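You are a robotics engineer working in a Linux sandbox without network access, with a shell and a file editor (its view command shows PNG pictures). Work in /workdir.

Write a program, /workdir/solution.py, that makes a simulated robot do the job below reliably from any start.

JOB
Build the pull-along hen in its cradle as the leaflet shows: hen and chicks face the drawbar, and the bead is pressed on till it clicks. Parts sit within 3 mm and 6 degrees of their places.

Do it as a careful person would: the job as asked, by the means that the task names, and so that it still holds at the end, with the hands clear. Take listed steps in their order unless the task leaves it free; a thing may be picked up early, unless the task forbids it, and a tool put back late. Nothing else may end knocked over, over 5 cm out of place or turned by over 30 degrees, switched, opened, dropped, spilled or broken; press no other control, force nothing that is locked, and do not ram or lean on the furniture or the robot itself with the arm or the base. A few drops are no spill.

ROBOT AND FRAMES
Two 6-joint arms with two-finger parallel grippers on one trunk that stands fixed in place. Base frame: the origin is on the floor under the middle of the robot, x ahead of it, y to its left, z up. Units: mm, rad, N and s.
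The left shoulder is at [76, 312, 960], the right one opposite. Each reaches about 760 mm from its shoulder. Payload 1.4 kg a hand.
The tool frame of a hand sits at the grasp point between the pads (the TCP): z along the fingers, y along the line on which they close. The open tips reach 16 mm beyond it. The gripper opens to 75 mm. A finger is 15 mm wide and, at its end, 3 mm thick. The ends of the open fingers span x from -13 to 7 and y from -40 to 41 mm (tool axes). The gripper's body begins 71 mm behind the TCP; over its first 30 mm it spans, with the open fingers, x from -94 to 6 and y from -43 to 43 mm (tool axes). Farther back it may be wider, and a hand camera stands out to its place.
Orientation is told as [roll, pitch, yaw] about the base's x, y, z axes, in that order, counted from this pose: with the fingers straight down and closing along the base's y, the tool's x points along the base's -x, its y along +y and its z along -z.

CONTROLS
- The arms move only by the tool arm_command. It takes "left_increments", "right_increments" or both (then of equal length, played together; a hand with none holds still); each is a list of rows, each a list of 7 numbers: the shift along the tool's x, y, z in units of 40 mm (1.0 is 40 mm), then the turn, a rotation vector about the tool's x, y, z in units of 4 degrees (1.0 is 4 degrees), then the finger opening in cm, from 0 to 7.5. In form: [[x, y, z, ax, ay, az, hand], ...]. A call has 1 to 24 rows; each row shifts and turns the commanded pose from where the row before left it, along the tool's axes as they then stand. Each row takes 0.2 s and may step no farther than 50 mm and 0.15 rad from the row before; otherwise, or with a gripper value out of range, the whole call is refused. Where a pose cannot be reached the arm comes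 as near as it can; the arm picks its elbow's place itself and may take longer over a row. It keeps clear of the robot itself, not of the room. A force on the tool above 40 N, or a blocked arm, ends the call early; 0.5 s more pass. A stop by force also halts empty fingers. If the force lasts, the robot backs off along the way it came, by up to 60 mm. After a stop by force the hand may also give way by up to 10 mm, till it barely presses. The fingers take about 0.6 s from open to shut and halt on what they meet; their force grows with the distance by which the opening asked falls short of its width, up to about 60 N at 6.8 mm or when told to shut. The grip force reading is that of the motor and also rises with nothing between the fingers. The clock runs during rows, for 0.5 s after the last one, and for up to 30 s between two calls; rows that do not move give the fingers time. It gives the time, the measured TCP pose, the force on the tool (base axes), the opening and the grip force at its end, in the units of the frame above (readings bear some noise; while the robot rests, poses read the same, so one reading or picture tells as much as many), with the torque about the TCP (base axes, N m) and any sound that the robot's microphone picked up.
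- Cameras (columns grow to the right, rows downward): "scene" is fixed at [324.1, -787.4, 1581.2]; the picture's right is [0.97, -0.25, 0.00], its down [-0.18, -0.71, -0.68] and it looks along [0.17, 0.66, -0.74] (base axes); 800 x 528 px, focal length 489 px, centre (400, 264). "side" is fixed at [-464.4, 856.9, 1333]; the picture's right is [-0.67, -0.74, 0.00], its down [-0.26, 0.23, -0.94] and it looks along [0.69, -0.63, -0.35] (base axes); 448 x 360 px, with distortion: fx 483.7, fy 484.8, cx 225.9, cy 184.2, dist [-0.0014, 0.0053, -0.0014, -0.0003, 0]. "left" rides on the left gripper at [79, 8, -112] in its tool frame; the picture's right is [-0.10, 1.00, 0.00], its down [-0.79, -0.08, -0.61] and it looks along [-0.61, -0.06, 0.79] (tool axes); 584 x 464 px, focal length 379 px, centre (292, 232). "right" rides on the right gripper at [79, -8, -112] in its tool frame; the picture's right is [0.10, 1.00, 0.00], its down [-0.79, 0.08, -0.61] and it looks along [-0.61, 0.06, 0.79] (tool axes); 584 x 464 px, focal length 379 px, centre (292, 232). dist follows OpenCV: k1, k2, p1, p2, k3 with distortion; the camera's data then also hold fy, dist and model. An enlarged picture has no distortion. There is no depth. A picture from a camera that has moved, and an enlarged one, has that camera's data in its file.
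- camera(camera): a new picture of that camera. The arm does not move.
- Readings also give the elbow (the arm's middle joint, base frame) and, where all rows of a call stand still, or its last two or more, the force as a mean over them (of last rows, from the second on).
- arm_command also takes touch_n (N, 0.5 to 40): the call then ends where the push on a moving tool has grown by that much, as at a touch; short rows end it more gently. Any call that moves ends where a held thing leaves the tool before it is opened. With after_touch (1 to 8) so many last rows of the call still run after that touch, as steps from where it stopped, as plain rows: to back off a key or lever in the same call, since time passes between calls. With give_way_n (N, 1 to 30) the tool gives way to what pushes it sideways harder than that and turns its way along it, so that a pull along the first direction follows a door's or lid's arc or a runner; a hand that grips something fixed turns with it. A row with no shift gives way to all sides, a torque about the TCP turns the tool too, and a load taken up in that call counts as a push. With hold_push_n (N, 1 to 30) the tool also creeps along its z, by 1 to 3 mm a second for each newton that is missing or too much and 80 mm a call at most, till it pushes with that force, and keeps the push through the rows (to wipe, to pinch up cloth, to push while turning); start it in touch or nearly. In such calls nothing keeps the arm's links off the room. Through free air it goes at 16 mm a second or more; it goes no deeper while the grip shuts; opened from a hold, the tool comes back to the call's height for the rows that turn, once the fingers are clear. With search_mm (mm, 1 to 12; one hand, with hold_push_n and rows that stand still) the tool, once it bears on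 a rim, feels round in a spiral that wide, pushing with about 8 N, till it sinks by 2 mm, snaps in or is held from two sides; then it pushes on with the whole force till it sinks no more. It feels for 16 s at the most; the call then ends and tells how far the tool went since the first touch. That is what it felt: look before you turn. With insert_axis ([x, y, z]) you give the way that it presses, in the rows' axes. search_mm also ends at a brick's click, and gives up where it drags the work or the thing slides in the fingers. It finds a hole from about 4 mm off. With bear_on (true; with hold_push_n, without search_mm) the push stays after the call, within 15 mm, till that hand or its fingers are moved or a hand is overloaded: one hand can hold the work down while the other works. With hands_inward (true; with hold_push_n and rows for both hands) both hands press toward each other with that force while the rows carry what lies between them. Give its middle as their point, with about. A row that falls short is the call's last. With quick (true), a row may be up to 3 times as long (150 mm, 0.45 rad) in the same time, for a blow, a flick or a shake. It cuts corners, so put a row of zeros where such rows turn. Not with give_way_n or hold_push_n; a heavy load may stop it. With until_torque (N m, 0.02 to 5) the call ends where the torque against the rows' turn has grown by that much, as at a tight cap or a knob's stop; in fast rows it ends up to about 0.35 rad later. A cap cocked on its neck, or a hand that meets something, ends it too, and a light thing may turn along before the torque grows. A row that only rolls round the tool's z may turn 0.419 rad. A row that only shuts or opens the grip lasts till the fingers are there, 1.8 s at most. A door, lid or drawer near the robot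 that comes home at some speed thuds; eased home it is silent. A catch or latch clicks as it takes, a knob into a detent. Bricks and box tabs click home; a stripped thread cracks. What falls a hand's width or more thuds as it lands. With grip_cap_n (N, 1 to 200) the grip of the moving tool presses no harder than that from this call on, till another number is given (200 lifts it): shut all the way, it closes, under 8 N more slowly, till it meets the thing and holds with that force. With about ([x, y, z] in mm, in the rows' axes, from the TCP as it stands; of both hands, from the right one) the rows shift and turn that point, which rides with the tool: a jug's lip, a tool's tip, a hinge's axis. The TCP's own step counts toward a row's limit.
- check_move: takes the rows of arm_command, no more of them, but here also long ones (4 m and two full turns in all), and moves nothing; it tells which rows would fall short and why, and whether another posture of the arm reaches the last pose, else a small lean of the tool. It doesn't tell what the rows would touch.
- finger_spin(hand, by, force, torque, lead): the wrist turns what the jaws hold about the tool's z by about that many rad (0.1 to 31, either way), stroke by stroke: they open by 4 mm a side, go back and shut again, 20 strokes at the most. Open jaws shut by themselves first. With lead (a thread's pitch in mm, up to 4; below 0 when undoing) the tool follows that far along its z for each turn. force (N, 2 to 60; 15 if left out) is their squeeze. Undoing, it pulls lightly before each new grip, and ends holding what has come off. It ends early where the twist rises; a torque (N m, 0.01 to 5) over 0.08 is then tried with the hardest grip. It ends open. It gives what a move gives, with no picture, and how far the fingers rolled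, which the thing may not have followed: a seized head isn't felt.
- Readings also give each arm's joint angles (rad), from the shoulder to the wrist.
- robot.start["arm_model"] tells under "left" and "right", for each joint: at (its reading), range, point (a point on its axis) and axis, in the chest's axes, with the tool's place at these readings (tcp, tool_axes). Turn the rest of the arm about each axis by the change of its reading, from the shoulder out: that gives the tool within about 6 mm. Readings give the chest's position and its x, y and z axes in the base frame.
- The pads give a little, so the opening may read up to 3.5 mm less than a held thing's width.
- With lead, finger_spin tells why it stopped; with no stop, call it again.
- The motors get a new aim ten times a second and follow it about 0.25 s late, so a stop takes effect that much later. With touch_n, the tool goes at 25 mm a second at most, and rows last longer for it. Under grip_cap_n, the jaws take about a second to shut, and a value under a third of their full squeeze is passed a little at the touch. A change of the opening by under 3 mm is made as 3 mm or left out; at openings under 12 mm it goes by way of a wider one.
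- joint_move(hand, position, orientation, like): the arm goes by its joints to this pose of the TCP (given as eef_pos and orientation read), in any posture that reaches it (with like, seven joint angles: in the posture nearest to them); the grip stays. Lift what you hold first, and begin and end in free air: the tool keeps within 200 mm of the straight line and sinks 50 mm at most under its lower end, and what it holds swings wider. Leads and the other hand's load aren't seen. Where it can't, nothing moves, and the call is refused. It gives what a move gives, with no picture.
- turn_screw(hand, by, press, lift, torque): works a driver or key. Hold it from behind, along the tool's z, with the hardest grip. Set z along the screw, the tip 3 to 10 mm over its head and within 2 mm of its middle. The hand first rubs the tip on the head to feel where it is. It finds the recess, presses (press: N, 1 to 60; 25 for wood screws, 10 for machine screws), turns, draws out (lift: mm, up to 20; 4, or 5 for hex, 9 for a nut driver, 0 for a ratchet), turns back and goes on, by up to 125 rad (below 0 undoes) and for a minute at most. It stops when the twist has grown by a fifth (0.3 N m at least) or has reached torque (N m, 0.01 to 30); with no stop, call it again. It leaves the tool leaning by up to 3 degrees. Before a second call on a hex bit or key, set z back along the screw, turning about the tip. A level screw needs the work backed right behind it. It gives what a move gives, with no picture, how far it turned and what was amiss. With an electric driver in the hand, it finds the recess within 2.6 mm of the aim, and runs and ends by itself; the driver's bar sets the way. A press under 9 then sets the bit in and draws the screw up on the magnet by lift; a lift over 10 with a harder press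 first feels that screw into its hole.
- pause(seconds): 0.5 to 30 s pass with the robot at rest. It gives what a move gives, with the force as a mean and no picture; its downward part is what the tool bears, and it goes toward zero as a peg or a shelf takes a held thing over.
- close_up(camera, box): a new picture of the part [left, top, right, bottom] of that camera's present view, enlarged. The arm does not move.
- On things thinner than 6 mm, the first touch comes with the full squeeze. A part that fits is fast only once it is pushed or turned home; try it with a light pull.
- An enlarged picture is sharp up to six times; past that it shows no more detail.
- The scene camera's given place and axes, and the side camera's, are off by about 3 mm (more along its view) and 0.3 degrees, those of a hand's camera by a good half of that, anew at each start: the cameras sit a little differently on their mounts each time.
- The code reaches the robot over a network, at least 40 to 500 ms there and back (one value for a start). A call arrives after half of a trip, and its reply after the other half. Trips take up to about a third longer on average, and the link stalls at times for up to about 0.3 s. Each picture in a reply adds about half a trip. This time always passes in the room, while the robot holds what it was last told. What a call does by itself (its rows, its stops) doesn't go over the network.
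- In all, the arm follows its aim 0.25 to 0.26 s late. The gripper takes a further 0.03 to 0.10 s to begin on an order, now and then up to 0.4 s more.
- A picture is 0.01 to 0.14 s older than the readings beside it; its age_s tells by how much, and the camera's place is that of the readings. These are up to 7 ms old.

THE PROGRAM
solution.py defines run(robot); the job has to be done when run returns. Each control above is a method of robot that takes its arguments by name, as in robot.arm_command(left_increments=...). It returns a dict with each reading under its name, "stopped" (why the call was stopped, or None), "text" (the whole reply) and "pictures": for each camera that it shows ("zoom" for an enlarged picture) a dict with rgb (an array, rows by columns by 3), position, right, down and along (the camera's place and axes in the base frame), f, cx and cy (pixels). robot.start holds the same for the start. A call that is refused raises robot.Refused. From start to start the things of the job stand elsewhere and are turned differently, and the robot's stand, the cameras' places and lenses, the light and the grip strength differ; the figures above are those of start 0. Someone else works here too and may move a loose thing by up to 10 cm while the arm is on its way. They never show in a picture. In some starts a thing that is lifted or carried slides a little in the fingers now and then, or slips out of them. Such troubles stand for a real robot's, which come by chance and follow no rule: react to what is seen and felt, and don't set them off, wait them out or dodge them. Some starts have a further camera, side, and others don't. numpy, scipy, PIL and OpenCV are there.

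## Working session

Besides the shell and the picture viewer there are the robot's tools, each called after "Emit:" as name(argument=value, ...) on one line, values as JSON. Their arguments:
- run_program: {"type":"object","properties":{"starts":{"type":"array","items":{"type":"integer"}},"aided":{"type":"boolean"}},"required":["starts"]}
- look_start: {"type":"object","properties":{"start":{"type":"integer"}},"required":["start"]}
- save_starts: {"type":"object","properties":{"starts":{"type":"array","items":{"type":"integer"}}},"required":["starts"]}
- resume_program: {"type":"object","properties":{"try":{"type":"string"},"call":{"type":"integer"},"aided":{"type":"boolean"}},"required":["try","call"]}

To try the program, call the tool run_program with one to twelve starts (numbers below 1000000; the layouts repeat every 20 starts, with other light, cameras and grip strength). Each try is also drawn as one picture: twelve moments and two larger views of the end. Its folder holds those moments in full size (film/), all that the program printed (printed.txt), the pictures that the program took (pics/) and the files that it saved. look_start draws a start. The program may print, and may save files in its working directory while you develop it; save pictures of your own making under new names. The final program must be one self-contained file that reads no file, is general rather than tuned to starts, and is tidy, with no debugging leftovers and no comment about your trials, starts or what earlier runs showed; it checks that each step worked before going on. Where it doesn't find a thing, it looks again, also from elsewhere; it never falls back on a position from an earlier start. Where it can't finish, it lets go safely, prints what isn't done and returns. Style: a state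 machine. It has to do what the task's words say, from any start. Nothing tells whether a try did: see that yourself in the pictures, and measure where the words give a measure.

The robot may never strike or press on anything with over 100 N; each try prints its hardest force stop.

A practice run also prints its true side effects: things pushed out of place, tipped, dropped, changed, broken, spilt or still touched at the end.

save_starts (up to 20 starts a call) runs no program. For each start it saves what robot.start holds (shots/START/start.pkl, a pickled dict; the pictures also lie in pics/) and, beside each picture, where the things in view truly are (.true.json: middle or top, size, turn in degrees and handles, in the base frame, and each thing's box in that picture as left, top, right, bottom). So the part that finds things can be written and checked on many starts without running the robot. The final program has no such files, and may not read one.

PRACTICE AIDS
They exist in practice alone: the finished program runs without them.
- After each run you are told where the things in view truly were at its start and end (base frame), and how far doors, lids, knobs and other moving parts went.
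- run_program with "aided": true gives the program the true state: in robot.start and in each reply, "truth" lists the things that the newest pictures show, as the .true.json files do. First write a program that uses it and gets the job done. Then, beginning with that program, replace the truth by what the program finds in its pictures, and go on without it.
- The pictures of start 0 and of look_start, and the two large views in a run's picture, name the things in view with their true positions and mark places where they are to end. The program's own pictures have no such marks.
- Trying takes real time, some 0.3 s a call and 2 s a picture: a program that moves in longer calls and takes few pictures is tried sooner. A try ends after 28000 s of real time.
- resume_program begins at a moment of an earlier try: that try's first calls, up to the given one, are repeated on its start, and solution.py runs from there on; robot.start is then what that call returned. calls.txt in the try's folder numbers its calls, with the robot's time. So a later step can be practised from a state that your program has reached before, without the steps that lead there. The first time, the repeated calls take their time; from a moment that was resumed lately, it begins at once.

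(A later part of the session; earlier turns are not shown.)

```bash
cd /workdir && cat src/m_job.py
```

```text
# ---------------------------------------------------------------- fitting a part

GRIP_FORCE, PAD_GIVE = 45.0, 1.7
ENTRY, HOME, GENTLE = 4.6, 1.6, 3.0
ON_GRIP = np.array([1.3, 0.7, 1.3])
IN_HAND, SEATED = spread([0.6, 0.3, 0.6], [0.6, 1.5, 0.6]), spread(0.4, 1.0)
ASIDES = 0.9 * np.array([(0, 0), (0, 0), (1, 0), (-1, 0), (0, 1), (0, -1)])
FORCES = (1.5, 3, 5, 8, 12, 17, 22, 27, 32)
SIDEWAYS_FORCE = 12.0


class Fitting:
    """The part in a hand on its way into a seat. Its progress is told in mm short of home."""

    def __init__(self, cell, part, move):
        self.cell, self.part, self.arm, self.seat = cell, part, move.arm, move.seat
        likeness = nearest_likeness(part.kind, move.pose)
        part.put(self.arm, part.local @ inv(likeness), IN_HAND)
        final, out = move.pose @ inv(likeness), self.seat.local_out
        self.stop, self.lean = final[:3, 3] @ out, final[:3, :3]
        self.hover = self.seat.depth + HOVER
        self.front = out * (part.shape.points @ out).min()
        self.planned_hold, self.tries, self.force = part.local, 0, 0.0
        self.observed, self.backed = False, not self.seat.hold
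        self.arm.heard = ""

    def aim(self, short):
        """The tool's pose with the part so far short of home."""
        aside = ASIDES[self.tries] @ np.eye(3)[self.seat.local_out == 0]
        return self.seat.pose @ frame(short * self.seat.local_out + aside, self.lean) @ inv(self.part.local)

    @property
    def tip(self):
        """The end of the part that goes in first, in the tool's frame."""
        return place(self.part.local, self.front)

    @property
    def mouth(self):
        return place(self.seat.pose, self.front + self.seat.depth * self.seat.local_out)

    @property
    def short(self):
        return self.seat.misfit(self.part.pose)[0]

    @property
    def slid(self):
        mm, degrees = apart(self.planned_hold, self.part.local)
        return mm > 3 or degrees > 7

    @property
    def arrived(self):
        if self.part.kind == "bead":
            return "snap" in self.arm.heard or "click" in self.arm.heard
        return self.short < self.stop + (1.5 if self.stop or self.seat is not self.seat.whole else 0.7)

    def watch(self):
        """Looks at the part and its seat; also with the fixed cameras after a miss, or while the other hand cannot."""
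        names = [self.arm.side, self.arm.other.side]
        if self.tries or not self.observed or self.arm.other.pressing:
            names += onlookers(self.cell, self.mouth, [self.part])
        self.part.loosen(IN_HAND / 2)
        marks = [thing for thing in self.cell.riding_on(self.seat.host) if thing.kind in FEATHERS and self.part.kind in FEATHERS]
        if self.cell.look(names, [*stack(self.seat.host), *marks, self.part], self.mouth)[-1] is False:
            raise Missing(self.part)

    def settle(self, short, within):
        """Brings the part so far short of home, and within so many mm of its line."""
        self.arm.settle(self.aim(short), within + 2 * np.abs(self.seat.local_out), self.tip, self.seat.pose[:3, :3])

    def advance(self, step, force):
        """Pushes the part on, and tells how far it went."""
        before, self.force = self.short, force
        self.arm.press(self.aim(max(before - step, self.stop - 0.8)), -force * self.seat.out, self.tip, pace=2.5)
        self.seat.host.jostle()
        return before - self.short


# ---------------------------------------------------------------- the job

MOST_SETBACKS, MOST_GRASPS = 8, 9


class State(Enum):
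    SURVEY = auto()
    CHOOSE = auto()
    REACH = auto()
    GRASP = auto()
    DRAG = auto()
    ROUTE = auto()
    APPROACH = auto()
    LINE_UP = auto()
    ENTER = auto()
    PUSH = auto()
    RELEASE = auto()
    CHECK = auto()
    TAMP = auto()
    SQUEEZE = auto()
    INSPECT = auto()
    RECOVER = auto()
    SEARCH = auto()
    PUT_DOWN = auto()
    FINISH = auto()
    DONE = auto()


class Verdict(Enum):
    GOOD = auto()
    AMISS = auto()
    GONE = auto()


PRESSED_BY = {"pin": State.TAMP, "wing": State.SQUEEZE}
LOCKED_BY = {"wheel": "pin", "bar": "bead"}


class Job:
    """The state machine: each state is a method of the same name, which gives the next state."""

    def __init__(self, robot):
        self.cell = Cell(robot)
        self.seats = unpack(self.cell)
        self.setbacks, self.grasps, self.inspections = Counter(), Counter(), 0
        self.doubted, self.dragged = set(), set()
        self.seat = self.part = self.move = self.fitting = self.attempt = None
        self.suspect = self.vouched = None

    def run(self, state=State.SURVEY):
        while state is not State.DONE:
            try:
                state = getattr(self, state.name.lower())()
            except (Setback, self.cell.robot.Refused) as trouble:
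                print(f"{state.name}: {trouble}")
                self.setbacks[self.seat] += 1
                self.suspect = getattr(trouble, "thing", self.suspect)
                if self.attempt:
                    self.attempt[0].mishaps += [self.attempt[1]] * (4 if isinstance(trouble, Impasse) else 1)
                state = State.RECOVER if self.setbacks[self.seat] < MOST_SETBACKS + 4 else State.DONE
        left = [seat.name for seat in self.seats if not seat.done]
        print("Not done: " + ", ".join(left) if left else "The hen is built.")

    @property
    def held(self):
        return next((thing for thing in self.cell.things if thing.holder), None)

    def survey(self):
        """Finds the things, and learns the errors of both arms from them."""
        cell, scene = self.cell, self.cell.cameras["scene"]
        roots = [thing for thing in cell.things if thing.parent is None]
        for shot in itertools.chain([(scene, scene.view(cell.robot.start["pictures"]["scene"]))], overviews(cell)):
            if shot[0].parent:
                for node in [shot[0].parent] + [thing for thing in (*roots, cell.chassis) if thing.known]:
                    cell.measure([shot], node)
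            for thing in roots:
                if not thing.found and (thing.kind in FIXTURES or shot[0].parent):
                    find(cell, shot, thing, *next(grounds(cell, thing)))
        return State.CHOOSE

    def best_move(self, parts):
        """The part that is easiest to bring to the seat, and what to do with it first."""
        relays = [seat.perch for seat in self.seats
                  if seat.kind == self.seat.kind and seat.kind in PERCHES and not (seat.part or seat.perch.part)]
        for least in (0.4, -1.0, -2.5):
            best, chosen = Move(), None
            for part in parts:
                move = Routes(self.cell, part, least).first_move(self.seat, relays, best.cost)
                if move.cost < best.cost:
                    best, chosen = move, part
            if chosen:
                return chosen, best
        return None, None

    def choose(self):
        """Takes up the leaflet's next seat."""
        seat = next((seat for seat in self.seats if not seat.done), None)
        if seat is not self.seat:
            for arm in self.cell.arms.values():
                arm.mishaps.clear()
        self.seat, self.fitting, self.attempt = seat, None, None
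        if self.setbacks[seat] >= MOST_SETBACKS:
            return State.FINISH
        if seat is None:
            return State.INSPECT
        if seat in self.doubted:
            self.doubted.remove(seat)
            self.part = seat.part
            return State.CHECK
        if seat.part and seat.kind in PRESSED_BY and self.setbacks[seat] % 4 < 3:
            self.part = seat.part
            return PRESSED_BY[seat.kind]
        spare = [thing for thing in self.cell.things
                 if thing.kind == seat.kind and not (thing.seat and thing.seat in self.seats)]
        begun = [thing for thing in spare if not thing.seat or thing.seat.whole in self.seats]
        parts = [seat.part] if seat.part else begun or spare
        lost = [thing for thing in lineage(seat.host) + lineage(parts[0]) if not thing.found]
        if lost:
            self.suspect = lost[0]
            return State.SEARCH
        self.part, self.move = self.best_move([part for part in parts if part.known])
        tray = parts[0].parent
        if self.part is None and tray and tray.kind in TRAY_LAYOUT and tray not in self.dragged:
            self.part, self.move = dragging_move(self.cell, parts[0])
        if self.part is None:
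            raise Setback(f"there is no way to bring the {seat.name}")
        return State.REACH

    def grasp_pose(self, back=0.0):
        return self.part.pose @ self.move.grip @ frame(-back * Z)

    def sight(self):
        """Looks at the part that is about to be taken. One that a search has just vouched for may show badly."""
        arm, nodes = self.move.arm, stack(self.part)
        seen = self.cell.look([arm.side] + [arm.other.side] * bool(self.part.holder), nodes)
        if seen[-1] is False and nodes[seen.index(False)] is not self.vouched:
            raise Missing(nodes[seen.index(False)])

    def reach(self):
        """Brings the open hand before the part, wherever that is."""
        cell, part, arm = self.cell, self.part, self.move.arm
        if part.holder:
            travel(cell, part.holder, self.move.meeting)
        self.attempt = arm, self.grasp_pose()
        set_opening(cell, arm, self.move.width + TAKING_PLAY)
        travel(cell, arm, self.grasp_pose(BACK_OFF), short=45)
        expected = part.pose
        self.sight()
        if apart(expected, part.pose)[0] > 12 and not part.holder:
            return State.CHOOSE
        travel(cell, arm, self.grasp_pose(BACK_OFF))
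        if part.seat and part.seat.hold and not hold_down(cell, arm.other, -part.seat.hold, [self.grasp_pose(), arm.pose]):
            raise Impasse("there is no room to hold the chassis down")
        return State.GRASP

    def grasp(self):
        """Closes on the part, frees it from its place or the other hand, and sees how it is held."""
        cell, part, arm = self.cell, self.part, self.move.arm
        giver, part.handled = part.holder, True
        self.grasps[self.seat] += 1
        self.setbacks[self.seat] += self.grasps[self.seat] > MOST_GRASPS
        arm.settle(self.grasp_pose(BACK_OFF - 8), (3, 2, 4))
        self.sight()
        arm.escape = -BACK_OFF * self.grasp_pose()[:3, 2]
        arm.go(self.grasp_pose(12), pace=6)
        arm.go(self.grasp_pose(3), pace=5)
        arm.settle(self.grasp_pose(), ON_GRIP)
        arm.shut(GRIP_FORCE)
        self.vouched = None
        if self.misheld:
            raise Setback(f"the {part.kind} is not held as planned")
        if self.move.drag is not None:
            return State.DRAG
        arm.escape = None if giver else way_out(part.seat, part.pose)
        seat, pose, taken = part.seat, part.pose, arm.pose
        part.jostle()
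        part.unseat()
        part.put(arm, inv(self.move.grip), spread(1, 3))
        if seat is self.seat and not seat.hold and seat.entered(pose) and self.setbacks[seat] % 3:
            likeness = nearest_likeness(part.kind, inv(seat.pose) @ pose)
            self.fitting = Fitting(cell, part, Move(arm=arm, seat=seat, pose=likeness))
            self.fitting.watch()
            self.fitting.advance(0.0, FORCES[0])
            return State.PUSH
        if giver:
            giver.escape = -BACK_OFF * giver.pose[:3, 2]
            giver.spread_to(giver.gap + PAD_GIVE + LEAVING_PLAY)
        arm.get_clear()
        arm.other.get_clear()
        if seat and arm.gap > 3 and self.misheld and not self.stays(seat.host):
            arm.go(taken, pace=4, pressing=True)
            arm.escape = -BACK_OFF * taken[:3, 2]
            seat.receive(part, SHIFTED)
            raise Setback(f"the {part.kind} has jammed in its place")
        if cell.look([arm.side] + [arm.other.side] * bool(giver), [part]) == [False]:
            raise Missing(part)
        return State.ROUTE

    @property
    def misheld(self):
        return abs(self.move.arm.gap + PAD_GIVE - self.move.width) > 2.5

    def stays(self, host):
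        """Whether the pictures show a host where it was."""
        before = host.pose
        return self.cell.look([self.move.arm.side], [host]) != [False] and apart(before, host.pose)[0] < 4

    def drag(self):
        """Moves a tray a little by the part in the fingers."""
        arm, tray = self.move.arm, self.part.parent
        self.dragged.add(tray)
        start = arm.pose
        for share in np.linspace(0.1, 1, 10):
            arm.go(between(start, self.move.drag @ start, share), pace=5)
        arm.pressing = True
        arm.relax()
        done = arm.pose @ inv(start)
        at = self.part.pose[:3, 3]
        tray.put(None, frame(place(done, at) * [1, 1, 0], turn(Z, yaw_of(done))) @ frame(at * [-1, -1, 0]) @ tray.pose, on_table(4, 2))
        arm.spread_to(arm.gap + PAD_GIVE + TAKING_PLAY)
        arm.escape = -BACK_OFF * arm.pose[:3, 2]
        arm.get_clear()
        self.sight()
        return State.CHOOSE

    def route(self):
        """Chooses the next move by how the part lies in the hand."""
        self.held.holder.other.get_clear()
        self.part, self.move = self.best_move([self.held])
        if self.part is None or self.setbacks[self.seat] >= MOST_SETBACKS:
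            self.setbacks[self.seat] += 1
            return State.PUT_DOWN
        return State.APPROACH if self.move.grip is None else State.REACH

    def approach(self):
        """Brings the part before its seat, with the other hand's camera watching."""
        cell, arm = self.cell, self.move.arm
        fitting = self.fitting = Fitting(cell, self.part, self.move)
        self.attempt = arm, fitting.aim(fitting.stop)
        travel(cell, arm, fitting.aim(fitting.hover), short=20)
        own = unit(cell.cameras[arm.side].pose[:3, 3] - fitting.mouth)
        fitting.observed = post_observer(cell, arm.other, fitting.mouth, [self.part, fitting.seat.host],
                                         [own, fitting.seat.out + 0.5 * own],
                                         work=[fitting.aim(fitting.hover), fitting.aim(fitting.stop)])
        fitting.watch()
        if fitting.slid:
            return State.ROUTE
        travel(cell, arm, fitting.aim(fitting.hover))
        return State.LINE_UP

    def line_up(self):
        """Corrects the hand until the pictures agree that the part is before the seat."""
        fitting = self.fitting
        arm, seat = fitting.arm, fitting.seat
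        for _ in range(3):
            aim = fitting.aim(fitting.hover)
            fitting.settle(fitting.hover, 1.5)
            fitting.watch()
            if fitting.slid:
                return State.ROUTE
            if strides(aim, fitting.aim(fitting.hover)) < 2.5:
                break
        if not fitting.backed and hold_down(self.cell, arm.other, seat.hold, [arm.pose, fitting.aim(fitting.stop)]):
            fitting.backed = True
            fitting.watch()
        return State.ENTER

    def enter(self):
        """Puts the part in by the first few mm, or draws it back to try a little to one side.

        A seat that leans away at the first touch is followed once.
        """
        fitting = self.fitting
        arm, seat = fitting.arm, fitting.seat
        arm.escape, start = (ENTRY + HOVER) * seat.out, seat.depth + 2.5
        arm.go(fitting.aim(start), pace=4)
        for _ in range(2):
            fitting.settle(start, 0.65)
            mouth = fitting.mouth
            fitting.advance(fitting.short - seat.depth + ENTRY, 2.0 * abs(seat.hold))
            fitting.watch()
            if seat.entered(self.part.pose):
                return State.PUSH
            if (mouth - fitting.mouth) @ seat.out < 2 or fitting.slid:
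                break
            start = fitting.short
        arm.get_clear()
        self.part.loosen(SLID / 4)
        fitting.tries += 1
        if fitting.tries == len(ASIDES):
            raise Setback(f"the {seat.kind} does not go in")
        return State.LINE_UP

    def push(self):
        """Pushes no harder than it takes to bring the part home."""
        fitting = self.fitting
        most = GENTLE if not fitting.backed else FORCES[-1] if fitting.seat.local_out[2] else SIDEWAYS_FORCE
        for force in (force for force in FORCES if force <= most):
            while not fitting.arrived and fitting.advance(4.0, force) > 1.2:
                pass
            if fitting.arrived:
                fitting.watch()
                if fitting.arrived or fitting.slid:
                    break
        return State.RELEASE

    def release(self):
        fitting, part = self.fitting, self.part
        arm, seat, short = fitting.arm, fitting.seat, max(fitting.short, 0)
        if fitting.force > GENTLE:
            arm.press(arm.pose, -GENTLE / 2 * seat.out, fitting.tip)
        arm.spread_to(arm.gap + PAD_GIVE + LEAVING_PLAY)
        arm.escape, arm.pressing = -BACK_OFF * arm.pose[:3, 2], False
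        seat.receive(part, SEATED, short)
        part.loosen(spread(0.5 + 0.5 * short * np.abs(seat.local_out), 1.5 + 2.5 * np.abs(seat.local_out)))
        arm.get_clear()
        seat.host.jostle()
        if part.kind == "bead" and not fitting.arrived:
            raise Setback("the bead did not click")
        return State.CHECK

    def judge(self, seat, names):
        """Looks how the part in a seat sits; None if the pictures do not tell."""
        seen = self.cell.look(names, stack(seat.part), seat.middle, max(WINDOW, seat.part.shape.radius + 15))[-1]
        if not seen:
            return None if seen is None else Verdict.GONE
        short, aside, degrees = seat.misfit(seat.part.pose)
        loose = 1 if seat is seat.whole else 3
        excess, doubt = short - loose * HOME, doubt_between(seat.part, seat.host, seat.pose)
        depth_doubt, turn_doubt = (np.sqrt(seat.local_out @ doubt[k:k + 3, k:k + 3] @ seat.local_out) for k in (0, 3))
        if depth_doubt > max(0.6, abs(excess) / 1.5) or seat.kind in FEATHERS and turn_doubt > 1.5 * DEGREE:
            return None
        return Verdict.GOOD if excess < 0 and aside < 2.2 * loose and degrees < 4.5 * loose else Verdict.AMISS

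    def views_of(self, seat):
        """Cameras that may show the part in a seat, the handiest first."""
        cell = self.cell
        yield [*cell.arms]
        yield onlookers(cell, seat.middle, [seat.part])
        for arm in cell.arms.values():
            arm.get_clear()
        for arm in sorted(cell.arms.values(), key=lambda arm: np.linalg.norm(arm.chain.foot - seat.middle)):
            if post_observer(cell, arm, seat.middle, [seat.part], [seat.out]):
                yield [arm.side]

    def check(self):
        """Sees how the part sits now that it has been let go; a bad finding takes a second opinion."""
        seat, fitting, self.fitting = self.part.seat, self.fitting, None
        if fitting and seat is self.seat and seat.kind in PRESSED_BY and seat.misfit(self.part.pose)[0] > HOME:
            return PRESSED_BY[seat.kind]
        verdicts = []
        for names in self.views_of(seat):
            verdicts += filter(None, [self.judge(seat, names)])
            if Verdict.GOOD in verdicts or verdicts.count(Verdict.AMISS) > 1:
                break
        for arm in self.cell.arms.values():
            arm.get_clear()
        if Verdict.GOOD in verdicts or not verdicts:
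            seat.done = seat is seat.whole
            return State.CHOOSE
        if self.locked(seat):
            self.setbacks[seat] = MOST_SETBACKS
        elif Verdict.AMISS not in verdicts:
            raise Missing(self.part)
        raise Setback(f"the {seat.name} does not sit well")

    def locked(self, seat):
        """Whether later parts keep this one from being taken up again."""
        later = [other for other in self.seats[self.seats.index(seat.whole) + 1:] if other.part]
        return any(other.host is seat.part or LOCKED_BY.get(seat.kind) == other.kind
                   and np.linalg.norm(other.middle - seat.middle) < 40 for other in later)

    def tamp(self):
        """Presses a pin home with shut fingertips, harder if that has failed before."""
        cell, pin, seat = self.cell, self.part, self.seat

        def head():
            return place(pin.pose, PIN_LENGTH * Z)

        plans = []
        for arm in (arm for arm in cell.arms.values() if arm.escape is None):
            other = arm.other
            pose, cost = bearing_pose(cell, arm, [head()], [other.pose if other.pressing else other.pose_at(PARKED)])
            if pose is not None and (other.pressing or holding_pose(cell, other, seat.hold, [pose]) is not None):
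                plans.append((cost, arm, pose))
        if not plans:
            raise Setback("there is no room to press the pin home")
        _, arm, pose = min(plans, key=lambda plan: plan[0])
        self.attempt = arm, pose
        come_to_bear(cell, arm, pose)
        if not arm.other.pressing and not hold_down(cell, arm.other, seat.hold, [pose]):
            raise Impasse("there is no room to hold the chassis down")
        cell.look([arm.side], stack(pin))
        tip = fingertip(pose)
        pose = frame(head() + 2 * pose[:3, 2] * [1, 1, 0] - pose[:3, :3] @ tip, pose[:3, :3])
        arm.settle(shifted(pose, 3 * Z), (0.8, 0.8, 2), tip, np.eye(3))
        arm.go(pose, pace=5, pressing=True)
        for force in FORCES[2:None if self.setbacks[seat] else -2]:
            miss = arm.miss(pose, tip)
            if np.linalg.norm(miss[:2]) > 6 or miss[2] < -seat.misfit(pin.pose)[0] - 4:
                break
            arm.press(shifted(pose, min(miss[2] - 1, 0) * Z), -force * Z, tip)
        seat.receive(pin, SEATED)
        pin.loosen(spread([0, 0, 3], 0))
        arm.get_clear()
        seat.host.jostle()
        return State.CHECK

    def squeeze(self):
        """Presses the wings home between the fingers, across the hen."""
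        cell, seat = self.cell, self.seat
        hen = seat.host
        wings = [other for other in self.seats if other.kind == "wing" and other.part]
        flanks = np.array([flank(hen, wings, side) for side in (1, -1)])
        (high, low), now = flanks.T[0] * [1, -1], flanks.T[1] * [1, -1]
        middle = (high + low + now.sum()) / 4
        grips = squeezing_grips(middle, high - low)
        obstacles = cell.obstacles([wing.part for wing in wings] + [hen])
        opening = 2 * np.abs(now - middle).max() + TAKING_PLAY
        plans = [(*best_grip(grips, [Stop(arm, grips, hen.pose[None], 0, 0 * Z, opening - high + low, obstacles, 0.4)])[:2], arm)
                 for arm in cell.arms.values()]
        cost, grip, arm = min(plans, key=lambda plan: plan[0])
        if np.isinf(cost):
            raise Setback("there is no way to press the wings on")
        for each in cell.arms.values():
            each.get_clear()
        self.part, self.move = hen, Move(cost, arm, grips.frames[grip])
        self.attempt = arm, self.grasp_pose()
        set_opening(cell, arm, opening)
        travel(cell, arm, self.grasp_pose(BACK_OFF + 10))
        self.sight()
        arm.escape = -(BACK_OFF + 10) * arm.pose[:3, 2]
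        arm.go(self.grasp_pose(5), pace=6)
        arm.settle(self.grasp_pose(), ON_GRIP)
        arm.shut(GRIP_FORCE)
        arm.spread_to(arm.gap + PAD_GIVE + TAKING_PLAY)
        for wing in wings:
            wing.receive(wing.part, SEATED)
            wing.part.loosen(spread([2, 0, 0], 0))
        arm.get_clear()
        hen.jostle()
        self.part = seat.part
        return State.CHECK

    def inspect(self):
        """Looks over the finished toy; whatever is amiss is taken up again."""
        self.inspections += 1
        if self.inspections > 2:
            return State.FINISH
        cell = self.cell
        for side, y in (("left", 90), ("right", -90)):
            post_observer(cell, cell.arms[side], place(cell.chassis.pose, (0, y, 40)), [cell.chassis], [Z], (280, 400))
        for seat in self.seats:
            seat.part.loosen(SEATED / 2 + spread(0, 2.0 * np.abs(seat.local_out)))
            nearest = "left" if seat.middle[1] > cell.chassis.pose[1, 3] else "right"
            verdict = (self.judge(seat, [nearest]) or self.judge(seat, [cell.arms[nearest].other.side])
                       or self.judge(seat, onlookers(cell, seat.middle, [seat.part])))
            if verdict in (Verdict.AMISS, Verdict.GONE):
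                seat.done = False
                self.doubted.add(seat)
        return State.CHOOSE if self.doubted else State.FINISH

    def recover(self):
        """Gets both hands clear after a setback, and finds out what they still hold."""
        cell, part, fitting = self.cell, self.held, self.fitting
        if part and part.holder.gap < 3:
            self.suspect = part
            part.put(None, part.pose, STILL)
            part.found, part = False, None
        if part and fitting and fitting.arm.escape is not None and fitting.short < fitting.seat.depth - 3:
            self.suspect = None
            return State.RELEASE
        for arm in sorted(cell.arms.values(), key=lambda arm: arm.pressing):
            if arm.opening == 0 and arm.gap > 3 and not (part and part.holder is arm):
                arm.spread_to(arm.gap + PAD_GIVE + TAKING_PLAY)
            arm.get_clear()
        self.fitting = None
        if self.setbacks[self.seat] >= MOST_SETBACKS:
            return State.PUT_DOWN if part else State.FINISH
        if part and self.suspect is part and self.setbacks[self.seat] % 3 == 0:
            return State.PUT_DOWN
        if part:
            self.suspect = None
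            return State.ROUTE
        return State.SEARCH if self.suspect else State.CHOOSE

    def search(self):
        cell, thing, self.suspect = self.cell, self.suspect, None
        near = thing.pose[:3, 3] if np.any(thing.base[:2, 3]) or thing.parent else None
        if near is not None:
            near[2] = min(near[2], CHASSIS_TOP)
        if thing.seat:
            thing.seat.done = False
        thing.unseat()
        if thing is cell.chassis:
            thing = thing.parent
        seats = {thing.origin, self.seat, self.seat and self.seat.kind in PERCHES and self.seat.perch}
        seats = [seat for seat in seats if seat and seat.kind == thing.kind and not seat.part and seat.host.known]
        thing.found, before = False, thing.pose
        if not search_for(cell, thing, near, seats):
            self.setbacks[self.seat] += 3
            raise Setback(f"the {thing.kind} is nowhere to be seen")
        self.vouched = thing if apart(before, thing.pose)[0] < 3 else None
        return State.CHOOSE

    def put_down(self):
        """Lays the held part on the table, to take it anew or to leave it there."""
        part = self.held
        arm = part.holder
        pose = laying_pose(self.cell, part)
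        travel(self.cell, arm, shifted(pose, 25 * Z))
        arm.go(pose, pace=5)
        arm.spread_to(arm.gap + PAD_GIVE + TAKING_PLAY)
        part.put(None, part.pose, STILL)
        part.origin, self.suspect, arm.escape = None, part, 50 * Z
        arm.get_clear()
        return State.SEARCH if self.setbacks[self.seat] < MOST_SETBACKS else State.FINISH

    def finish(self):
        for arm in self.cell.arms.values():
            park(self.cell, arm)
        return State.DONE


def run(robot):
    Job(robot).run()
```

```bash
cd /workdir && cat src/g_arm.py && cat dev/base.py dev/full.py
```

```text
# ---------------------------------------------------------------- moving

ARM_FOOT = np.array([60.0, 300.0, 0.0])
MID_POSTURE = np.array([0.3, 0.7, 1.2, 0.9, 1.57, 0.0])
PARKED = np.array([-0.6, 0.08, 1.68, 1.38, 1.58, -0.6])
JOINT_ZERO_SIGMA = np.array([1.0, 1.0, 1.0, 2.5, 2.5, 3.0]) * DEGREE
JOINT_WANDER = np.array([0.04, 0.03, 0.03, 0.05, 0.07, 0.06]) * DEGREE
JOINT_SAG = np.array([0.0, 1.05, 0.5, -0.5, 0.0, 0.0]) * DEGREE
JOINT_PLAY = 0.125 * DEGREE
JOINT_FRICTION = np.array([0.05, 0.27, 0.18, 0.34, 0.27, 0.25]) * DEGREE
JOINT_STIFFNESS = np.array([420e3, 420e3, 420e3, 14e3, 11.5e3, 10e3])
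LINK_GIVE, FLEX_DOUBT = np.array([0.05, 0.05, 0.03, 0.3, 0.5, 0.5]) * DEGREE / 1000, spread(0.1, 0.07)
FOOT_TILT, WRIST_SAG = -1.75 * DEGREE, 0.85 * DEGREE
ROW_UNITS = np.array([40, 40, 40, 4 * DEGREE, 4 * DEGREE, 4 * DEGREE])
WIDE_OPEN, BLOCKED = 75.0, 10.0


class Setback(Exception):
    """A step did not go as planned."""


class Impasse(Setback):
    """A step cannot be done as planned, however often it is tried."""


class Arm:
    """One arm. Its poses are where the tool truly is: the readings, less the errors learnt so far."""

    def __init__(self, robot, belief, side):
        self.robot, self.belief, self.side = robot, belief, side
        foot = robot.start["chest position"] + ARM_FOOT * [1, 1 if side == "left" else -1, 1]
        self.chain = Chain(side, np.round(foot))
        self.index = belief.add(np.r_[JOINT_WANDER, JOINT_ZERO_SIGMA, np.full(12, 0.35 * DEGREE),
                                      spread(4, 0.3), spread(1.5, 0.25), spread(1.5, 0.25)])
        self.flex = belief.add(np.zeros(6))
        self.q, self.play, self.other = None, 0.0, None
        self.pressing, self.escape, self.mishaps = False, None, []
        self.heard, self.idle_force = "", 6.0
        self.note(robot.start)
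        self.opening, self.aim = min(self.gap, WIDE_OPEN), self.read

    def note(self, reply):
        axes = Rotation.from_euler("xyz", reply[self.side + "_orientation"]).as_matrix() @ HAND_DOWN
        self.read = frame(reply[self.side + "_eef_pos"], axes)
        self.gap, self.force = reply[self.side + "_finger_gap"], np.linalg.norm(reply[self.side + "_ft_force"])
        q = self.chain.solve(self.read)[0]
        if self.q is not None:
            self.play = np.clip(self.play + q[0] - self.q[0], -JOINT_PLAY, JOINT_PLAY)
            keep = np.exp(-np.abs(q - self.q).max() / 0.15)
            self.belief.fade(self.index[:6], keep, JOINT_WANDER * np.sqrt(1 - keep ** 2))
        self.q = q

    def _model(self, q, play):
        """The true tool frame as seen from the read one, and its twist for each error."""
        x = self.belief.x[self.index]
        _, axes, read = self.chain.joints(q)
        waves = np.array([np.ones(6), np.ones(6), np.sin(q) - np.sin(MID_POSTURE),
                          np.cos(q) - np.cos(MID_POSTURE)])
        bent = q + JOINT_SAG + (x[:24].reshape(4, 6) * waves).sum(0)
        bent[0] -= play
        bent[4] += WRIST_SAG * (read[1, 2] * -axes[4, 0] + read[0, 2] * axes[4, 1])
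        points, axes, T = self.chain.joints(bent)
        screws = np.c_[np.cross(points, axes), axes].T
        mounts = [frame(points[0])] + [frame(points[k], tool_axes(points[k] - points[k - 1], axes[1]))
                                       for k in (2, 4)]
        columns = np.hstack([screws * wave for wave in waves] + [twists(M) for M in mounts])
        twist = columns[:, 24:] @ x[24:] + columns[:, 28] * FOOT_TILT
        true = frame(T[:3, 3] + twist[:3] + np.cross(twist[3:], T[:3, 3]), rot(twist[3:]) @ T[:3, :3])
        return inv(read) @ true, columns

    @property
    def pose(self):
        return nudged(self.read @ self._model(self.q, self.play)[0], self.belief.x[self.flex])

    def rows(self):
        rows = np.zeros((6, len(self.belief.x)))
        rows[:, self.index], rows[:, self.flex] = self._model(self.q, self.play)[1], twists(self.pose)
        return rows

    def pose_at(self, q):
        return self.chain.tool(q) @ self._model(q, 0.0)[0]

    def reading_for(self, T, play=0.0, rounds=3):
        read = T
        for _ in range(rounds):
            read = T @ inv(self._model(self.chain.solve(read)[0], play)[0])
        return read

    def solve(self, T):
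        """Joint readings for a true pose, and the room left to the arm's limits."""
        return self.chain.solve(self.reading_for(T, rounds=2))

    def reach(self, tools):
        """The same, more roughly, for many poses at once."""
        x = self.belief.x[self.index]
        foot = frame(self.chain.foot)
        lean = nudged(foot, x[24:30] + [0, 0, 0, 0, FOOT_TILT, 0]) @ inv(foot)
        return self.chain.solve(inv(lean) @ tools, x[6:12] + JOINT_SAG)

    def _send(self, steps, **options):
        rows = [[*(step / ROW_UNITS), self.opening / 10] for step in steps]
        reply = self.robot.arm_command(**{self.side + "_increments": rows}, **options)
        self.note(reply)
        self.other.note(reply)
        self.heard += reply["text"]
        if reply["stopped"] or "would meet" in reply["text"]:
            self.aim, self.pressing = self.read, False
            self._bend(np.zeros(6), 2.0)
            raise Setback(f"the {self.side} arm was stopped: {reply['stopped'] or 'too near the robot'}")

    def _bend(self, torque, doubt):
        """The links bend under the joints' torque, which the readings do not show."""
        self.belief.fade(self.flex, 0, FLEX_DOUBT * doubt)
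        self.belief.x[self.flex] = offset(self.chain.tool(self.q), self.chain.tool(self.q - torque * LINK_GIVE))

    def drive(self, readings, pace=30.0, pressing=False):
        """Moves through poses given as readings, by at most pace mm a row, and comes to rest.

        Each joint is led by its friction. The next move makes up for a share of what this one
        misses, unless the tool is pressing.
        """
        postures = self.chain.solve(np.array(readings))[0]
        leads = np.diff(postures, axis=0, prepend=[self.q]).clip(-JOINT_FRICTION, JOINT_FRICTION)
        here, steps = self.aim, []
        for goal in map(self.chain.tool, postures + leads):
            distance, angle = apart(here, goal)
            count = int(max(1, np.ceil(max(distance / pace, angle / min(8.0, pace / 4 + 0.5)))))
            way = [between(here, goal, k / count) for k in range(count + 1)]
            steps += [offset(a, b) for a, b in zip(way, way[1:])]
            here = goal
        share = 0.0 if pressing else np.interp(apart(self.aim, here)[0], (10, 100), (0.35, 0.7))
        steps += [np.zeros(6)]
        for first in range(0, len(steps), 24):
            self._send(steps[first:first + 24])
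        self.aim = nudged(here, share * offset(self.chain.tool(postures[-1]), self.read))
        self.pressing = pressing
        self._bend(np.zeros(6), 3.0 * pressing)

    def go(self, *poses, **how):
        """Moves in straight lines, taking up the play of the first joint."""
        headings = np.diff([self.q[0] - self.play] + [self.solve(T)[0][0] for T in poses])
        plays = np.clip(2 * headings, -JOINT_PLAY, JOINT_PLAY)
        self.drive([self.reading_for(T, play) for T, play in zip(poses, plays)], **how)

    def miss(self, T, point=(0, 0, 0)):
        """How far a point on the tool is from where it would be at T."""
        return place(self.pose, point) - place(T, point)

    def settle(self, T, within, point=(0, 0, 0), axes=None):
        """Goes to a pose until it lands near enough along some axes, asking less each time."""
        axes = T[:3, :3] if axes is None else axes
        for slack in np.linspace(1, 3.5, 10):
            if self.force > self.idle_force + BLOCKED:
                self.pressing = True
                raise Setback(f"the {self.side} hand has met something")
            if np.linalg.norm(self.miss(T, point) @ axes / within) < slack and apart(self.pose, T)[1] < 1.2 * slack:
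                return
            self.go(T, pace=5)
        raise Setback(f"the {self.side} hand does not get to its place")

    def press(self, T, force, point=(0, 0, 0), pace=6.0):
        """Aims beyond a pose by as much as the joints give when a point on the tool exerts a force."""
        q = self.chain.solve(self.reading_for(T, self.play))[0]
        points, axes, read = self.chain.joints(q)
        torque = np.cross(axes, place(read, point) - points) @ force
        self.drive([self.chain.tool(q + torque / JOINT_STIFFNESS + torque * LINK_GIVE)], pace=pace, pressing=True)
        self._bend(torque, 3.0 + np.linalg.norm(force))

    def relax(self):
        """Stops pressing."""
        if self.pressing:
            self.drive([self.reading_for(self.pose, self.play)])

    def get_clear(self):
        """Stops pressing and leaves close quarters by the way noted on entering them."""
        self.relax()
        escape, self.escape = self.escape, None
        if escape is not None:
            self.go(shifted(self.pose, escape), pace=6)

    def spread_to(self, opening):
        self.opening = float(np.clip(opening, 0, WIDE_OPEN))
        self._send([np.zeros(6)], grip_cap_n=200)

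    def shut(self, force):
        self.opening = 0.0
        self._send([np.zeros(6)], grip_cap_n=force)
        self._send([np.zeros(6)] * 2)
def traced(name):
    f=getattr(Job,name)
    def g(self):
        t=time.process_time();DEV['tag']=self.cell.robot.tag=name+' '+(self.seat.name if self.seat else '')
        if name=='choose' and DEV.get('ck',1) and hasattr(self.cell.robot,'log'): checkpoint(self,next((s.name for s in self.seats if not s.done),'end'))
        print(f'== {name} [{self.seat.name if self.seat else ""}] call {DEV.get("base",0)+len(self.cell.robot.log)-1} pic {DEV["n"]} cpu {t:.0f}');r=f(self)
        if name in('choose','route') and r in(State.REACH,State.APPROACH):
            m=self.move;print('   ->',self.seat.name,m.arm.side,f'cost {m.cost:.1f}',('put '+m.seat.name+('' if m.seat is m.seat.whole else ' PERCH')+' '+str(six(offset(np.eye(4),m.pose)))) if m.grip is None else f'grip w {m.width:.1f} dir {(self.part.pose@m.grip)[:3,2]}'+(' MEET' if m.meeting is not None else ''))
        if name=='grasp': print('   in hand',six(offset(self.move.grip,inv(self.part.local))),'gap',round(self.move.arm.gap,1),'width',round(self.move.width,1))
        if name=='survey': print('   found',[(t.kind,t.pose[:3,3].round(1).tolist(),round(yaw_of(t.pose),1)) if t.found else t.kind+' MISSING' for t in self.cell.things if t.parent is None])
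        if DEV.get('until') and name=='choose' and self.seat and self.seat.name==DEV['until']: return State.DONE
        if DEV.get('stop') and name=='recover' and sum(self.setbacks.values())>=DEV['stop']: return State.DONE
        return r
    setattr(Job,name,g)
for s in State:
    if hasattr(Job,s.name.lower()): traced(s.name.lower())
def err6(seat,pose):
    rel=inv(seat.pose)@pose;return six(offset(np.eye(4),rel@inv(nearest_likeness(seat.kind,rel))))
def chassis6(cell): return six(cell.belief.x[cell.chassis.index])
_watch=Fitting.watch
def watch(self):
    try: _watch(self)
    finally: print('   watch',err6(self.seat,self.part.pose),'hold',six(offset(self.planned_hold,self.part.local)),'ch',chassis6(self.cell)[[0,1,4]])
Fitting.watch=watch
_adv=Fitting.advance
def adv(self,step,force):
    r=_adv(self,step,force);a=self.arm;print(f'   advance F {force} ->',err6(self.seat,self.part.pose),'read',np.array(a.robot.log[-1][2][a.side+'_ft_force']));return r
Fitting.advance=adv
_judge=Job.judge
def judge(self,seat,sides):
    r=_judge(self,seat,sides);print('   judge',seat.name,*sides,r and r.name,err6(seat,seat.part.pose));return r
Job.judge=judge
_settle=Arm.settle
def settle(self,*a,**k):
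    n=len(self.robot.log);_settle(self,*a,**k);print(f'    # settle {self.side} {len(self.robot.log)-n} calls miss',self.miss(a[0],*a[2:3]))
Arm.settle=settle
_vp=viewpoint
def viewpoint(*a):
    r=_vp(*a);print(f'    # viewpoint {a[1].side} {r[1]:.2f}');return r
_press=Arm.press
def press(self,T,force,point=(0,0,0),**k):
    _press(self,T,force,point,**k)
    if self.gap<3: print('   bear',self.side,round(np.linalg.norm(force),1),'miss',self.miss(T,point),'z',round(place(self.pose,point)[2],1),'dir',T[:3,2])
Arm.press=press
DEV['stop']=5
run=devrun(lambda robot:Job(robot).run())
```

```bash
cd /workdir && cat src/k_travel.py | sed -n 130,243p; cat src/l_search.py
```

```text
def in_sight(cell, eye, target, things, unseen):
    """How well some things near a point show from an eye, 0 to 1."""
    lens = dict(rgb=np.zeros((64, 64, 3)), f=32 * np.linalg.norm(target - eye) / (0.7 * WINDOW), cx=32, cy=32)
    view = View(lens, looking(eye, target))
    owners, bodies = cell.bodies()
    everything = Drawing(view, bodies, [i for i, owner in enumerate(owners) if owner is not unseen])
    merit = 1.0
    for thing in things:
        group = [owners.index(t) for t in cell.riding_on(thing)]
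        shown = np.isin(everything.owners[everything.face], group).sum()
        merit *= shown / max(np.count_nonzero(Drawing(view, bodies, group).face), 1)
    return merit


def onlookers(cell, target, things):
    """The fixed cameras that have a fair view of some things near a point."""
    return [name for name, camera in cell.cameras.items() if camera.parent is None and camera.covers(target)
            and in_sight(cell, camera.pose[:3, 3], target, things, None) > 0.35]


def crossing(rays, across):
    """How far rays are from running along any of some directions, 0 to 1."""
    return np.prod([np.linalg.norm(np.cross(rays, unit(a)), axis=-1) for a in across], 0) * np.ones(len(rays))


def viewpoint(cell, arm, target, things, across, distances, work):
    """A tool pose, clear of the other tool's poses, from which things near a point show well; and how well."""
    random, count = np.random.default_rng(0), 6000
    mount = cell.cameras[arm.side].local
    aside = np.c_[random.uniform(-20, -8, count), random.uniform(-10, 10, count), np.zeros(count)] * DEGREE
    turns = Rotation.random(count, random_state=0)
    eyes = frames(target - turns.apply(Z) * random.uniform(*distances, (count, 1)),
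                  (turns * Rotation.from_rotvec(aside)).as_matrix())
    tools = eyes @ inv(mount)
    effort = strain(arm, tools) + np.linalg.norm((arm.reach(tools)[0] - arm.q) * JOINT_LEVERS, axis=1) / 900
    far = np.linalg.norm(eyes[:, :3, 3] - target, axis=1)
    rays = unit(eyes[:, :3, 3] - target)
    hoped = crossing(rays, across) * np.exp(-effort / 12) * (distances[0] / far) ** 0.4 * (rays[:, 2] > 0.12)
    other = np.vstack([arm_balls(arm.other, T, arm.other.gap) for T in (arm.other.pose, *work)])
    space, best = Space(cell, arm), (None, 0.0)
    for _ in range(90):
        k = hoped.argmax()
        if hoped[k] <= best[1]:
            break
        if (between_balls(arm_balls(arm, tools[k], WIDE_OPEN), other) > ELBOW_ROOM + 5
                and space.room([arm.reach(tools[k])[0]])[1][0] > 25):
            merit = hoped[k] * in_sight(cell, eyes[k, :3, 3], target, things, arm)
            best = max(best, (tools[k], merit), key=lambda pair: pair[1])
            hoped[rays @ rays[k] > np.cos(12 * DEGREE)] = 0
        hoped[k] = 0
    return best


def post_observer(cell, arm, target, things, across=(), distances=(200, 400), work=()):
    """Takes an idle arm to where its camera sees things well, and tells whether there is such a place."""
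    goal, merit = viewpoint(cell, arm, target, things, across, distances, work)
    if merit > 0.05:
        set_opening(cell, arm, WIDE_OPEN)
        travel(cell, arm, goal)
    return merit > 0.05


# ---------------------------------------------------------------- pressing with the fingertips

HOLD_OFFSET, HOLD_FORCE = 18.0, 26.0


def fingertip(axes):
    """The point of shut fingers that meets a level face first."""
    return [1.4, 0, TIP + 0.8] - np.multiply.outer(np.clip(30 * axes[..., 2, 0], -5, 5), X)


def bearing_pose(cell, arm, spots, others):
    """Where shut fingertips can bear down on one of some spots, clear of the other tool's poses; and the cost."""
    random, count = np.random.default_rng(0), 5000
    angles = random.uniform(-1, 1, (count, 3)) * [180, 60, 10 if len(spots) == 1 else 30]
    axes = Rotation.from_euler("ZYX", angles, degrees=True).as_matrix() @ HAND_DOWN
    tools = frames(random.choice(spots, count) - np.einsum("nij,nj->ni", axes, fingertip(axes)), axes)
    cost = strain(arm, tools, 20 * Z) + 12 * (1 + tools[:, 2, 2])
    other = np.vstack([arm_balls(arm.other, T, arm.other.gap + LEAVING_PLAY) for T in others])
    order = np.argsort(cost)[:min(300, np.isfinite(cost).sum())]
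    if len(order):
        order = order[cell.obstacles().clearance(hand_balls(shifted(tools[order], 7 * Z), 0 * order)) > 4.5]
    room = np.array([between_balls(bulk_balls(arm, T), other) for T in tools[order]])
    if not np.any(room > BULK_ROOM):
        return None, np.inf
    cost = np.where(room > BULK_ROOM, cost[order] + 100 / np.clip(room, 1, 120), np.inf)
    return tools[order[cost.argmin()]], cost.min()


def come_to_bear(cell, arm, pose):
    """Brings shut fingertips to just above a pose."""
    set_opening(cell, arm, 0)
    travel(cell, arm, shifted(pose, 28 * Z))
    arm.escape = 30 * Z
    arm.settle(shifted(pose, 8 * Z), (1.5, 1.5, 3), fingertip(pose), np.eye(3))


def holding_pose(cell, arm, side, work):
    """Where an arm can press on one side of the chassis while the other works; None if nowhere."""
    spots = place(cell.chassis.pose, [(side * HOLD_OFFSET, y, 0) for y in range(-165, 135, 3)])
    return bearing_pose(cell, arm, spots, work)[0]


def hold_down(cell, arm, side, work):
    """Presses on one side of the chassis until the arm is told to get clear; tells whether there is room to."""
    pose = holding_pose(cell, arm, side, work)
    if pose is not None:
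        come_to_bear(cell, arm, pose)
        arm.go(pose, pace=3, pressing=True)
        arm.press(pose, -HOLD_FORCE * Z, fingertip(pose))
        cell.chassis.jostle()
    return pose is not None


# ---------------------------------------------------------------- searching

# For each hand: a point for its camera to aim at, from how far, and the hand's pitch and yaw.
OVERVIEWS = [
    ("left", (450, 200, 780), 310, 0, -30), ("left", (580, 220, 780), 290, 10, 0),
    ("left", (550, -20, 800), 300, 15, -35), ("right", (540, -470, 790), 310, 10, 0),
    ("right", (540, -470, 790), 300, 20, 50), ("right", (550, -120, 800), 300, 15, 25),
]


class Missing(Setback):
    """A thing is not where it was."""

    def __init__(self, thing):
        super().__init__(f"the {thing.kind} is not where it was")
        self.thing = thing


def overviews(cell):
    """Takes the hands' cameras over the table, and gives their pictures."""
    for side, point, distance, pitch, yaw in OVERVIEWS:
        arm, mount = cell.arms[side], cell.cameras[side].local
        axes = turn(Z, yaw) @ turn(Y, -pitch) @ HAND_DOWN
        if len(cell.riding_on(arm)) == 1:
            travel(cell, arm, frame(point - axes @ place(mount, distance * Z), axes))
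            yield cell.snap(side)


def searching_shots(cell, near):
    """Pictures in which a lost thing may show: first around a point, then of the whole table."""
    idle = [arm for arm in cell.arms.values() if len(cell.riding_on(arm)) == 1]
    if near is not None:
        yield from (cell.snap(side) for side in cell.arms if cell.cameras[side].covers(near))
        yield cell.snap("scene", near, 170)
        for arm in sorted(idle, key=lambda arm: np.linalg.norm(arm.chain.foot - near)):
            if post_observer(cell, arm, near, [], [X, Y], (280, 400)):
                yield cell.snap(arm.side)
    for arm in idle:
        park(cell, arm)
    yield from (cell.snap("scene", np.array([530.0, y, TABLE]), 230) for y in (-440, -100, 240))
    yield from overviews(cell)


def grounds(cell, thing):
    """Where a thing may have come to rest: its poses there, and the region."""
    if thing.kind in FIXTURES:
        yield [frame(thing.base[2, 3] * Z)], WHOLE_TABLE
        return
    ways = rests(thing.kind)[:None if thing.handled else 1]
    yield [shifted(rest, TABLE * Z) for rest in ways], WHOLE_TABLE
    for top in cell.things:
        if top.kind in FIXTURES[1:] and top.known:
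            corners = place(top.pose, top.shape.points)
            level = top.pose[2, 3] if top is cell.chassis else corners[:, 2].max()
            yield [shifted(rest, level * Z) for rest in ways], np.array([corners.min(0)[:2], corners.max(0)[:2]])


def search_for(cell, thing, near, seats):
    """Looks for a thing, also in some seats, until it is found or every view has been tried."""
    for shot in searching_shots(cell, near):
        for seat in seats:
            thing.found = True
            seat.receive(thing, IN_SLOT)
            if cell.measure([shot], thing):
                return True
            thing.unseat()
        thing.found = False
        if any(find(cell, shot, thing, poses, region) for poses, region in grounds(cell, thing)):
            return True
    return False
```

```bash
cd /workdir && for r in runs/04*; do awk -v r=$r '/^== tamp/{p=1; print r, $0; print prev; next} /^== /{p=0} p&&/bear/{print} /watch|judge/{prev=$0}' $r/log.txt 2>/dev/null | cut -c1-110; done | head -120
```

```text
runs/042_start10 == tamp [front right linchpin] call 376 pic 114 cpu 92
   watch [ 1.64 -0.52  8.41  0.05 -0.79  0.18] hold [-0.9   0.04  0.09 -0.04  0.74 -0.04] ch [0.3  0.25 0.  ]
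   bear left 5.0 miss [ 1.07 -0.12  1.24] z 816.9 dir [ 0.6  -0.25 -0.76]
   bear left 8.0 miss [ 1.71  0.81 -0.45] z 815.4 dir [ 0.6  -0.25 -0.76]
   bear left 12.0 miss [-1.38  1.77 -3.97] z 810.5 dir [ 0.6  -0.25 -0.76]
   bear left 17.0 miss [-0.46  2.36 -1.37] z 808.1 dir [ 0.6  -0.25 -0.76]
   bear left 22.0 miss [-1.71  1.99 -0.38] z 806.7 dir [ 0.6  -0.25 -0.76]
runs/042_start12 == tamp [front right linchpin] call 438 pic 138 cpu 104
   watch [ 1.07 -0.15  4.27  0.06 -0.42 -0.07] hold [-0.82 -0.05 -0.02 -0.11  1.   -0.02] ch [ 0.02 -0.01  0. 
   bear left 5.0 miss [ 1.24 -0.07  1.11] z 813.1 dir [ 0.54 -0.32 -0.78]
   bear left 8.0 miss [-1.91  0.44 -0.15] z 811.9 dir [ 0.54 -0.32 -0.78]
   bear left 12.0 miss [-2.11  1.92 -2.97] z 808.0 dir [ 0.54 -0.32 -0.78]
   bear left 17.0 miss [-1.48  1.09  0.36] z 807.3 dir [ 0.54 -0.32 -0.78]
   bear left 22.0 miss [-2.12  1.5  -0.75] z 805.6 dir [ 0.54 -0.32 -0.78]
runs/042_start24 == tamp [rear right linchpin] call 332 pic 108 cpu 103
   watch [ 2.15  0.09  7.14 -0.1  -0.87 -0.27] hold [-0.58 -0.1   0.21 -0.16  0.55  0.02] ch [0.11 0.23 0.  ]
   bear right 5.0 miss [-0.99 -0.38  0.13] z 814.6 dir [ 0.17  0.02 -0.98]
   bear right 8.0 miss [-0.99 -0.73  1.11] z 814.7 dir [ 0.17  0.02 -0.98]
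   bear right 12.0 miss [-4.47 -0.77 -0.6 ] z 813.1 dir [ 0.17  0.02 -0.98]
   bear right 17.0 miss [-4.72 -0.68  0.07] z 812.1 dir [ 0.17  0.02 -0.98]
   bear right 22.0 miss [-4.93 -1.54 -2.72] z 808.4 dir [ 0.17  0.02 -0.98]
runs/042_start24 == tamp [rear left linchpin] call 403 pic 127 cpu 115
   watch [-0.5   0.02 10.11 -1.4   7.07  0.09] hold [-5.82 -1.38  5.2  -2.    8.59 -0.14] ch [-0.35  0.15 -0. 
   bear right 5.0 miss [-1.18 -0.59  0.16] z 816.8 dir [ 0.03  0.04 -1.  ]
   bear right 8.0 miss [-1.6  -0.45 -0.85] z 814.9 dir [ 0.03  0.04 -1.  ]
   bear right 12.0 miss [-0.51 -0.51  0.06] z 814.0 dir [ 0.03  0.04 -1.  ]
   bear right 17.0 miss [-1.33 -1.93 -3.28] z 809.7 dir [ 0.03  0.04 -1.  ]
   bear right 22.0 miss [-1.29 -1.57 -0.77] z 807.9 dir [ 0.03  0.04 -1.  ]
runs/042_start24 == tamp [front right linchpin] call 464 pic 140 cpu 122
   watch [ 0.99 -0.18  8.37  0.2  -0.43  0.35] hold [-1.8   0.08  0.25  0.05  0.26 -0.05] ch [0.39 0.11 0.  ]
   bear left 5.0 miss [ 0.88 -0.49  1.05] z 817.4 dir [ 0.57 -0.37 -0.74]
   bear left 8.0 miss [ 4.96 -1.67  1.32] z 817.7 dir [ 0.57 -0.37 -0.74]
   bear left 12.0 miss [ 4.22 -0.64  0.74] z 817.1 dir [ 0.57 -0.37 -0.74]
   bear left 17.0 miss [-0.31  2.92 -4.89] z 811.2 dir [ 0.57 -0.37 -0.74]
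runs/042_start24 == tamp [front right linchpin] call 480 pic 141 cpu 123
   watch [ 0.99 -0.18  8.37  0.2  -0.43  0.35] hold [-1.8   0.08  0.25  0.05  0.26 -0.05] ch [0.39 0.11 0.  ]
   bear right 26.0 miss [-0.45  0.26 -0.39] z 796.2 dir [ 0.09  0.05 -0.99]
   bear left 5.0 miss [-7.19  2.16 -7.44] z 807.2 dir [ 0.72 -0.06 -0.7 ]
runs/042_start26 == tamp [rear right linchpin] call 315 pic 106 cpu 92
   watch [-0.01  0.34  5.2   0.38 -0.26  0.27] hold [ 0.09 -0.15 -0.06 -0.32 -0.17  0.02] ch [0.19 0.18 0.  ]
   bear right 5.0 miss [ 0.39 -0.31  0.47] z 813.8 dir [ 0.17  0.02 -0.98]
   bear right 8.0 miss [-0.46 -0.64  0.29] z 813.1 dir [ 0.17  0.02 -0.98]
   bear right 12.0 miss [-1.41 -1.06 -1.08] z 811.0 dir [ 0.17  0.02 -0.98]
   bear right 17.0 miss [-1.59 -1.23 -1.07] z 809.0 dir [ 0.17  0.02 -0.98]
   bear right 22.0 miss [-2.35 -1.23 -0.97] z 807.0 dir [ 0.17  0.02 -0.98]
runs/042_start26 == tamp [front right linchpin] call 431 pic 133 cpu 109
   watch [-0.69 -1.3   9.43 -0.45 -1.23  0.15] hold [-0.51  0.14  0.08  0.22  0.85 -0.02] ch [ 0.42 -0.07  0. 
   bear left 5.0 miss [ 1.39 -1.    1.33] z 816.6 dir [ 0.53 -0.35 -0.77]
   bear left 8.0 miss [ 2.01 -1.08  1.14] z 816.8 dir [ 0.53 -0.35 -0.77]
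   bear left 12.0 miss [ 1.87 -1.54  0.33] z 816.1 dir [ 0.53 -0.35 -0.77]
   bear left 17.0 miss [ 0.17 -0.04 -3.03] z 812.1 dir [ 0.53 -0.35 -0.77]
   bear left 22.0 miss [-0.96  0.79 -3.58] z 807.5 dir [ 0.53 -0.35 -0.77]
runs/042_start29 == tamp [rear right linchpin] call 317 pic 111 cpu 90
   watch [ 0.04 -0.06  8.71  0.33 -0.42 -0.03] hold [ 0.8  -0.   -0.09 -0.07  0.12  0.04] ch [ 0.41  0.23 -0. 
   bear right 5.0 miss [ 0.6  -0.11  0.73] z 816.3 dir [ 0.22  0.2  -0.95]
   bear right 8.0 miss [-0.07 -2.41 -0.96] z 814.3 dir [ 0.22  0.2  -0.95]
   bear right 12.0 miss [-0.45 -2.36 -0.85] z 812.5 dir [ 0.22  0.2  -0.95]
   bear right 17.0 miss [-0.86 -4.32 -3.29] z 808.2 dir [ 0.22  0.2  -0.95]
   bear right 22.0 miss [-2.45 -3.03 -2.36] z 804.8 dir [ 0.22  0.2  -0.95]
runs/042_start29 == tamp [front right linchpin] call 477 pic 156 cpu 112
   watch [ 2.56 -0.25  7.52  0.21 -0.34 -0.04] hold [-1.23  0.    0.13  0.01  3.29 -0.01] ch [-0.18  0.15  0. 
   bear left 5.0 miss [-0.06 -1.36  0.6 ] z 816.3 dir [ 0.54 -0.32 -0.78]
   bear left 8.0 miss [ 1.09 -1.26  0.86] z 816.1 dir [ 0.54 -0.32 -0.78]
   bear left 12.0 miss [-2.48 -0.51 -3.15] z 812.0 dir [ 0.54 -0.32 -0.78]
   bear left 17.0 miss [-2.63 -0.48 -3.06] z 807.9 dir [ 0.54 -0.32 -0.78]
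   bear left 22.0 miss [-3.53 -0.58 -0.77] z 806.2 dir [ 0.54 -0.32 -0.78]
runs/042_start39 == tamp [front right linchpin] call 481 pic 155 cpu 93
   watch [ 0.93  0.2   5.08  0.55 -0.02 -0.24] hold [-1.1  -0.17  0.04 -0.28  1.18 -0.03] ch [-0.18 -0.03 -0. 
   bear left 5.0 miss [ 1.7  -1.06  0.56] z 813.2 dir [ 0.54 -0.32 -0.78]
   bear left 8.0 miss [ 2.31 -1.96  1.12] z 813.3 dir [ 0.54 -0.32 -0.78]
   bear left 12.0 miss [-0.58 -0.13 -2.81] z 809.5 dir [ 0.54 -0.32 -0.78]
   bear left 17.0 miss [ 0.36  0.23 -0.7 ] z 807.8 dir [ 0.54 -0.32 -0.78]
   bear left 22.0 miss [-0.38  0.21 -0.99] z 805.8 dir [ 0.54 -0.32 -0.78]
```

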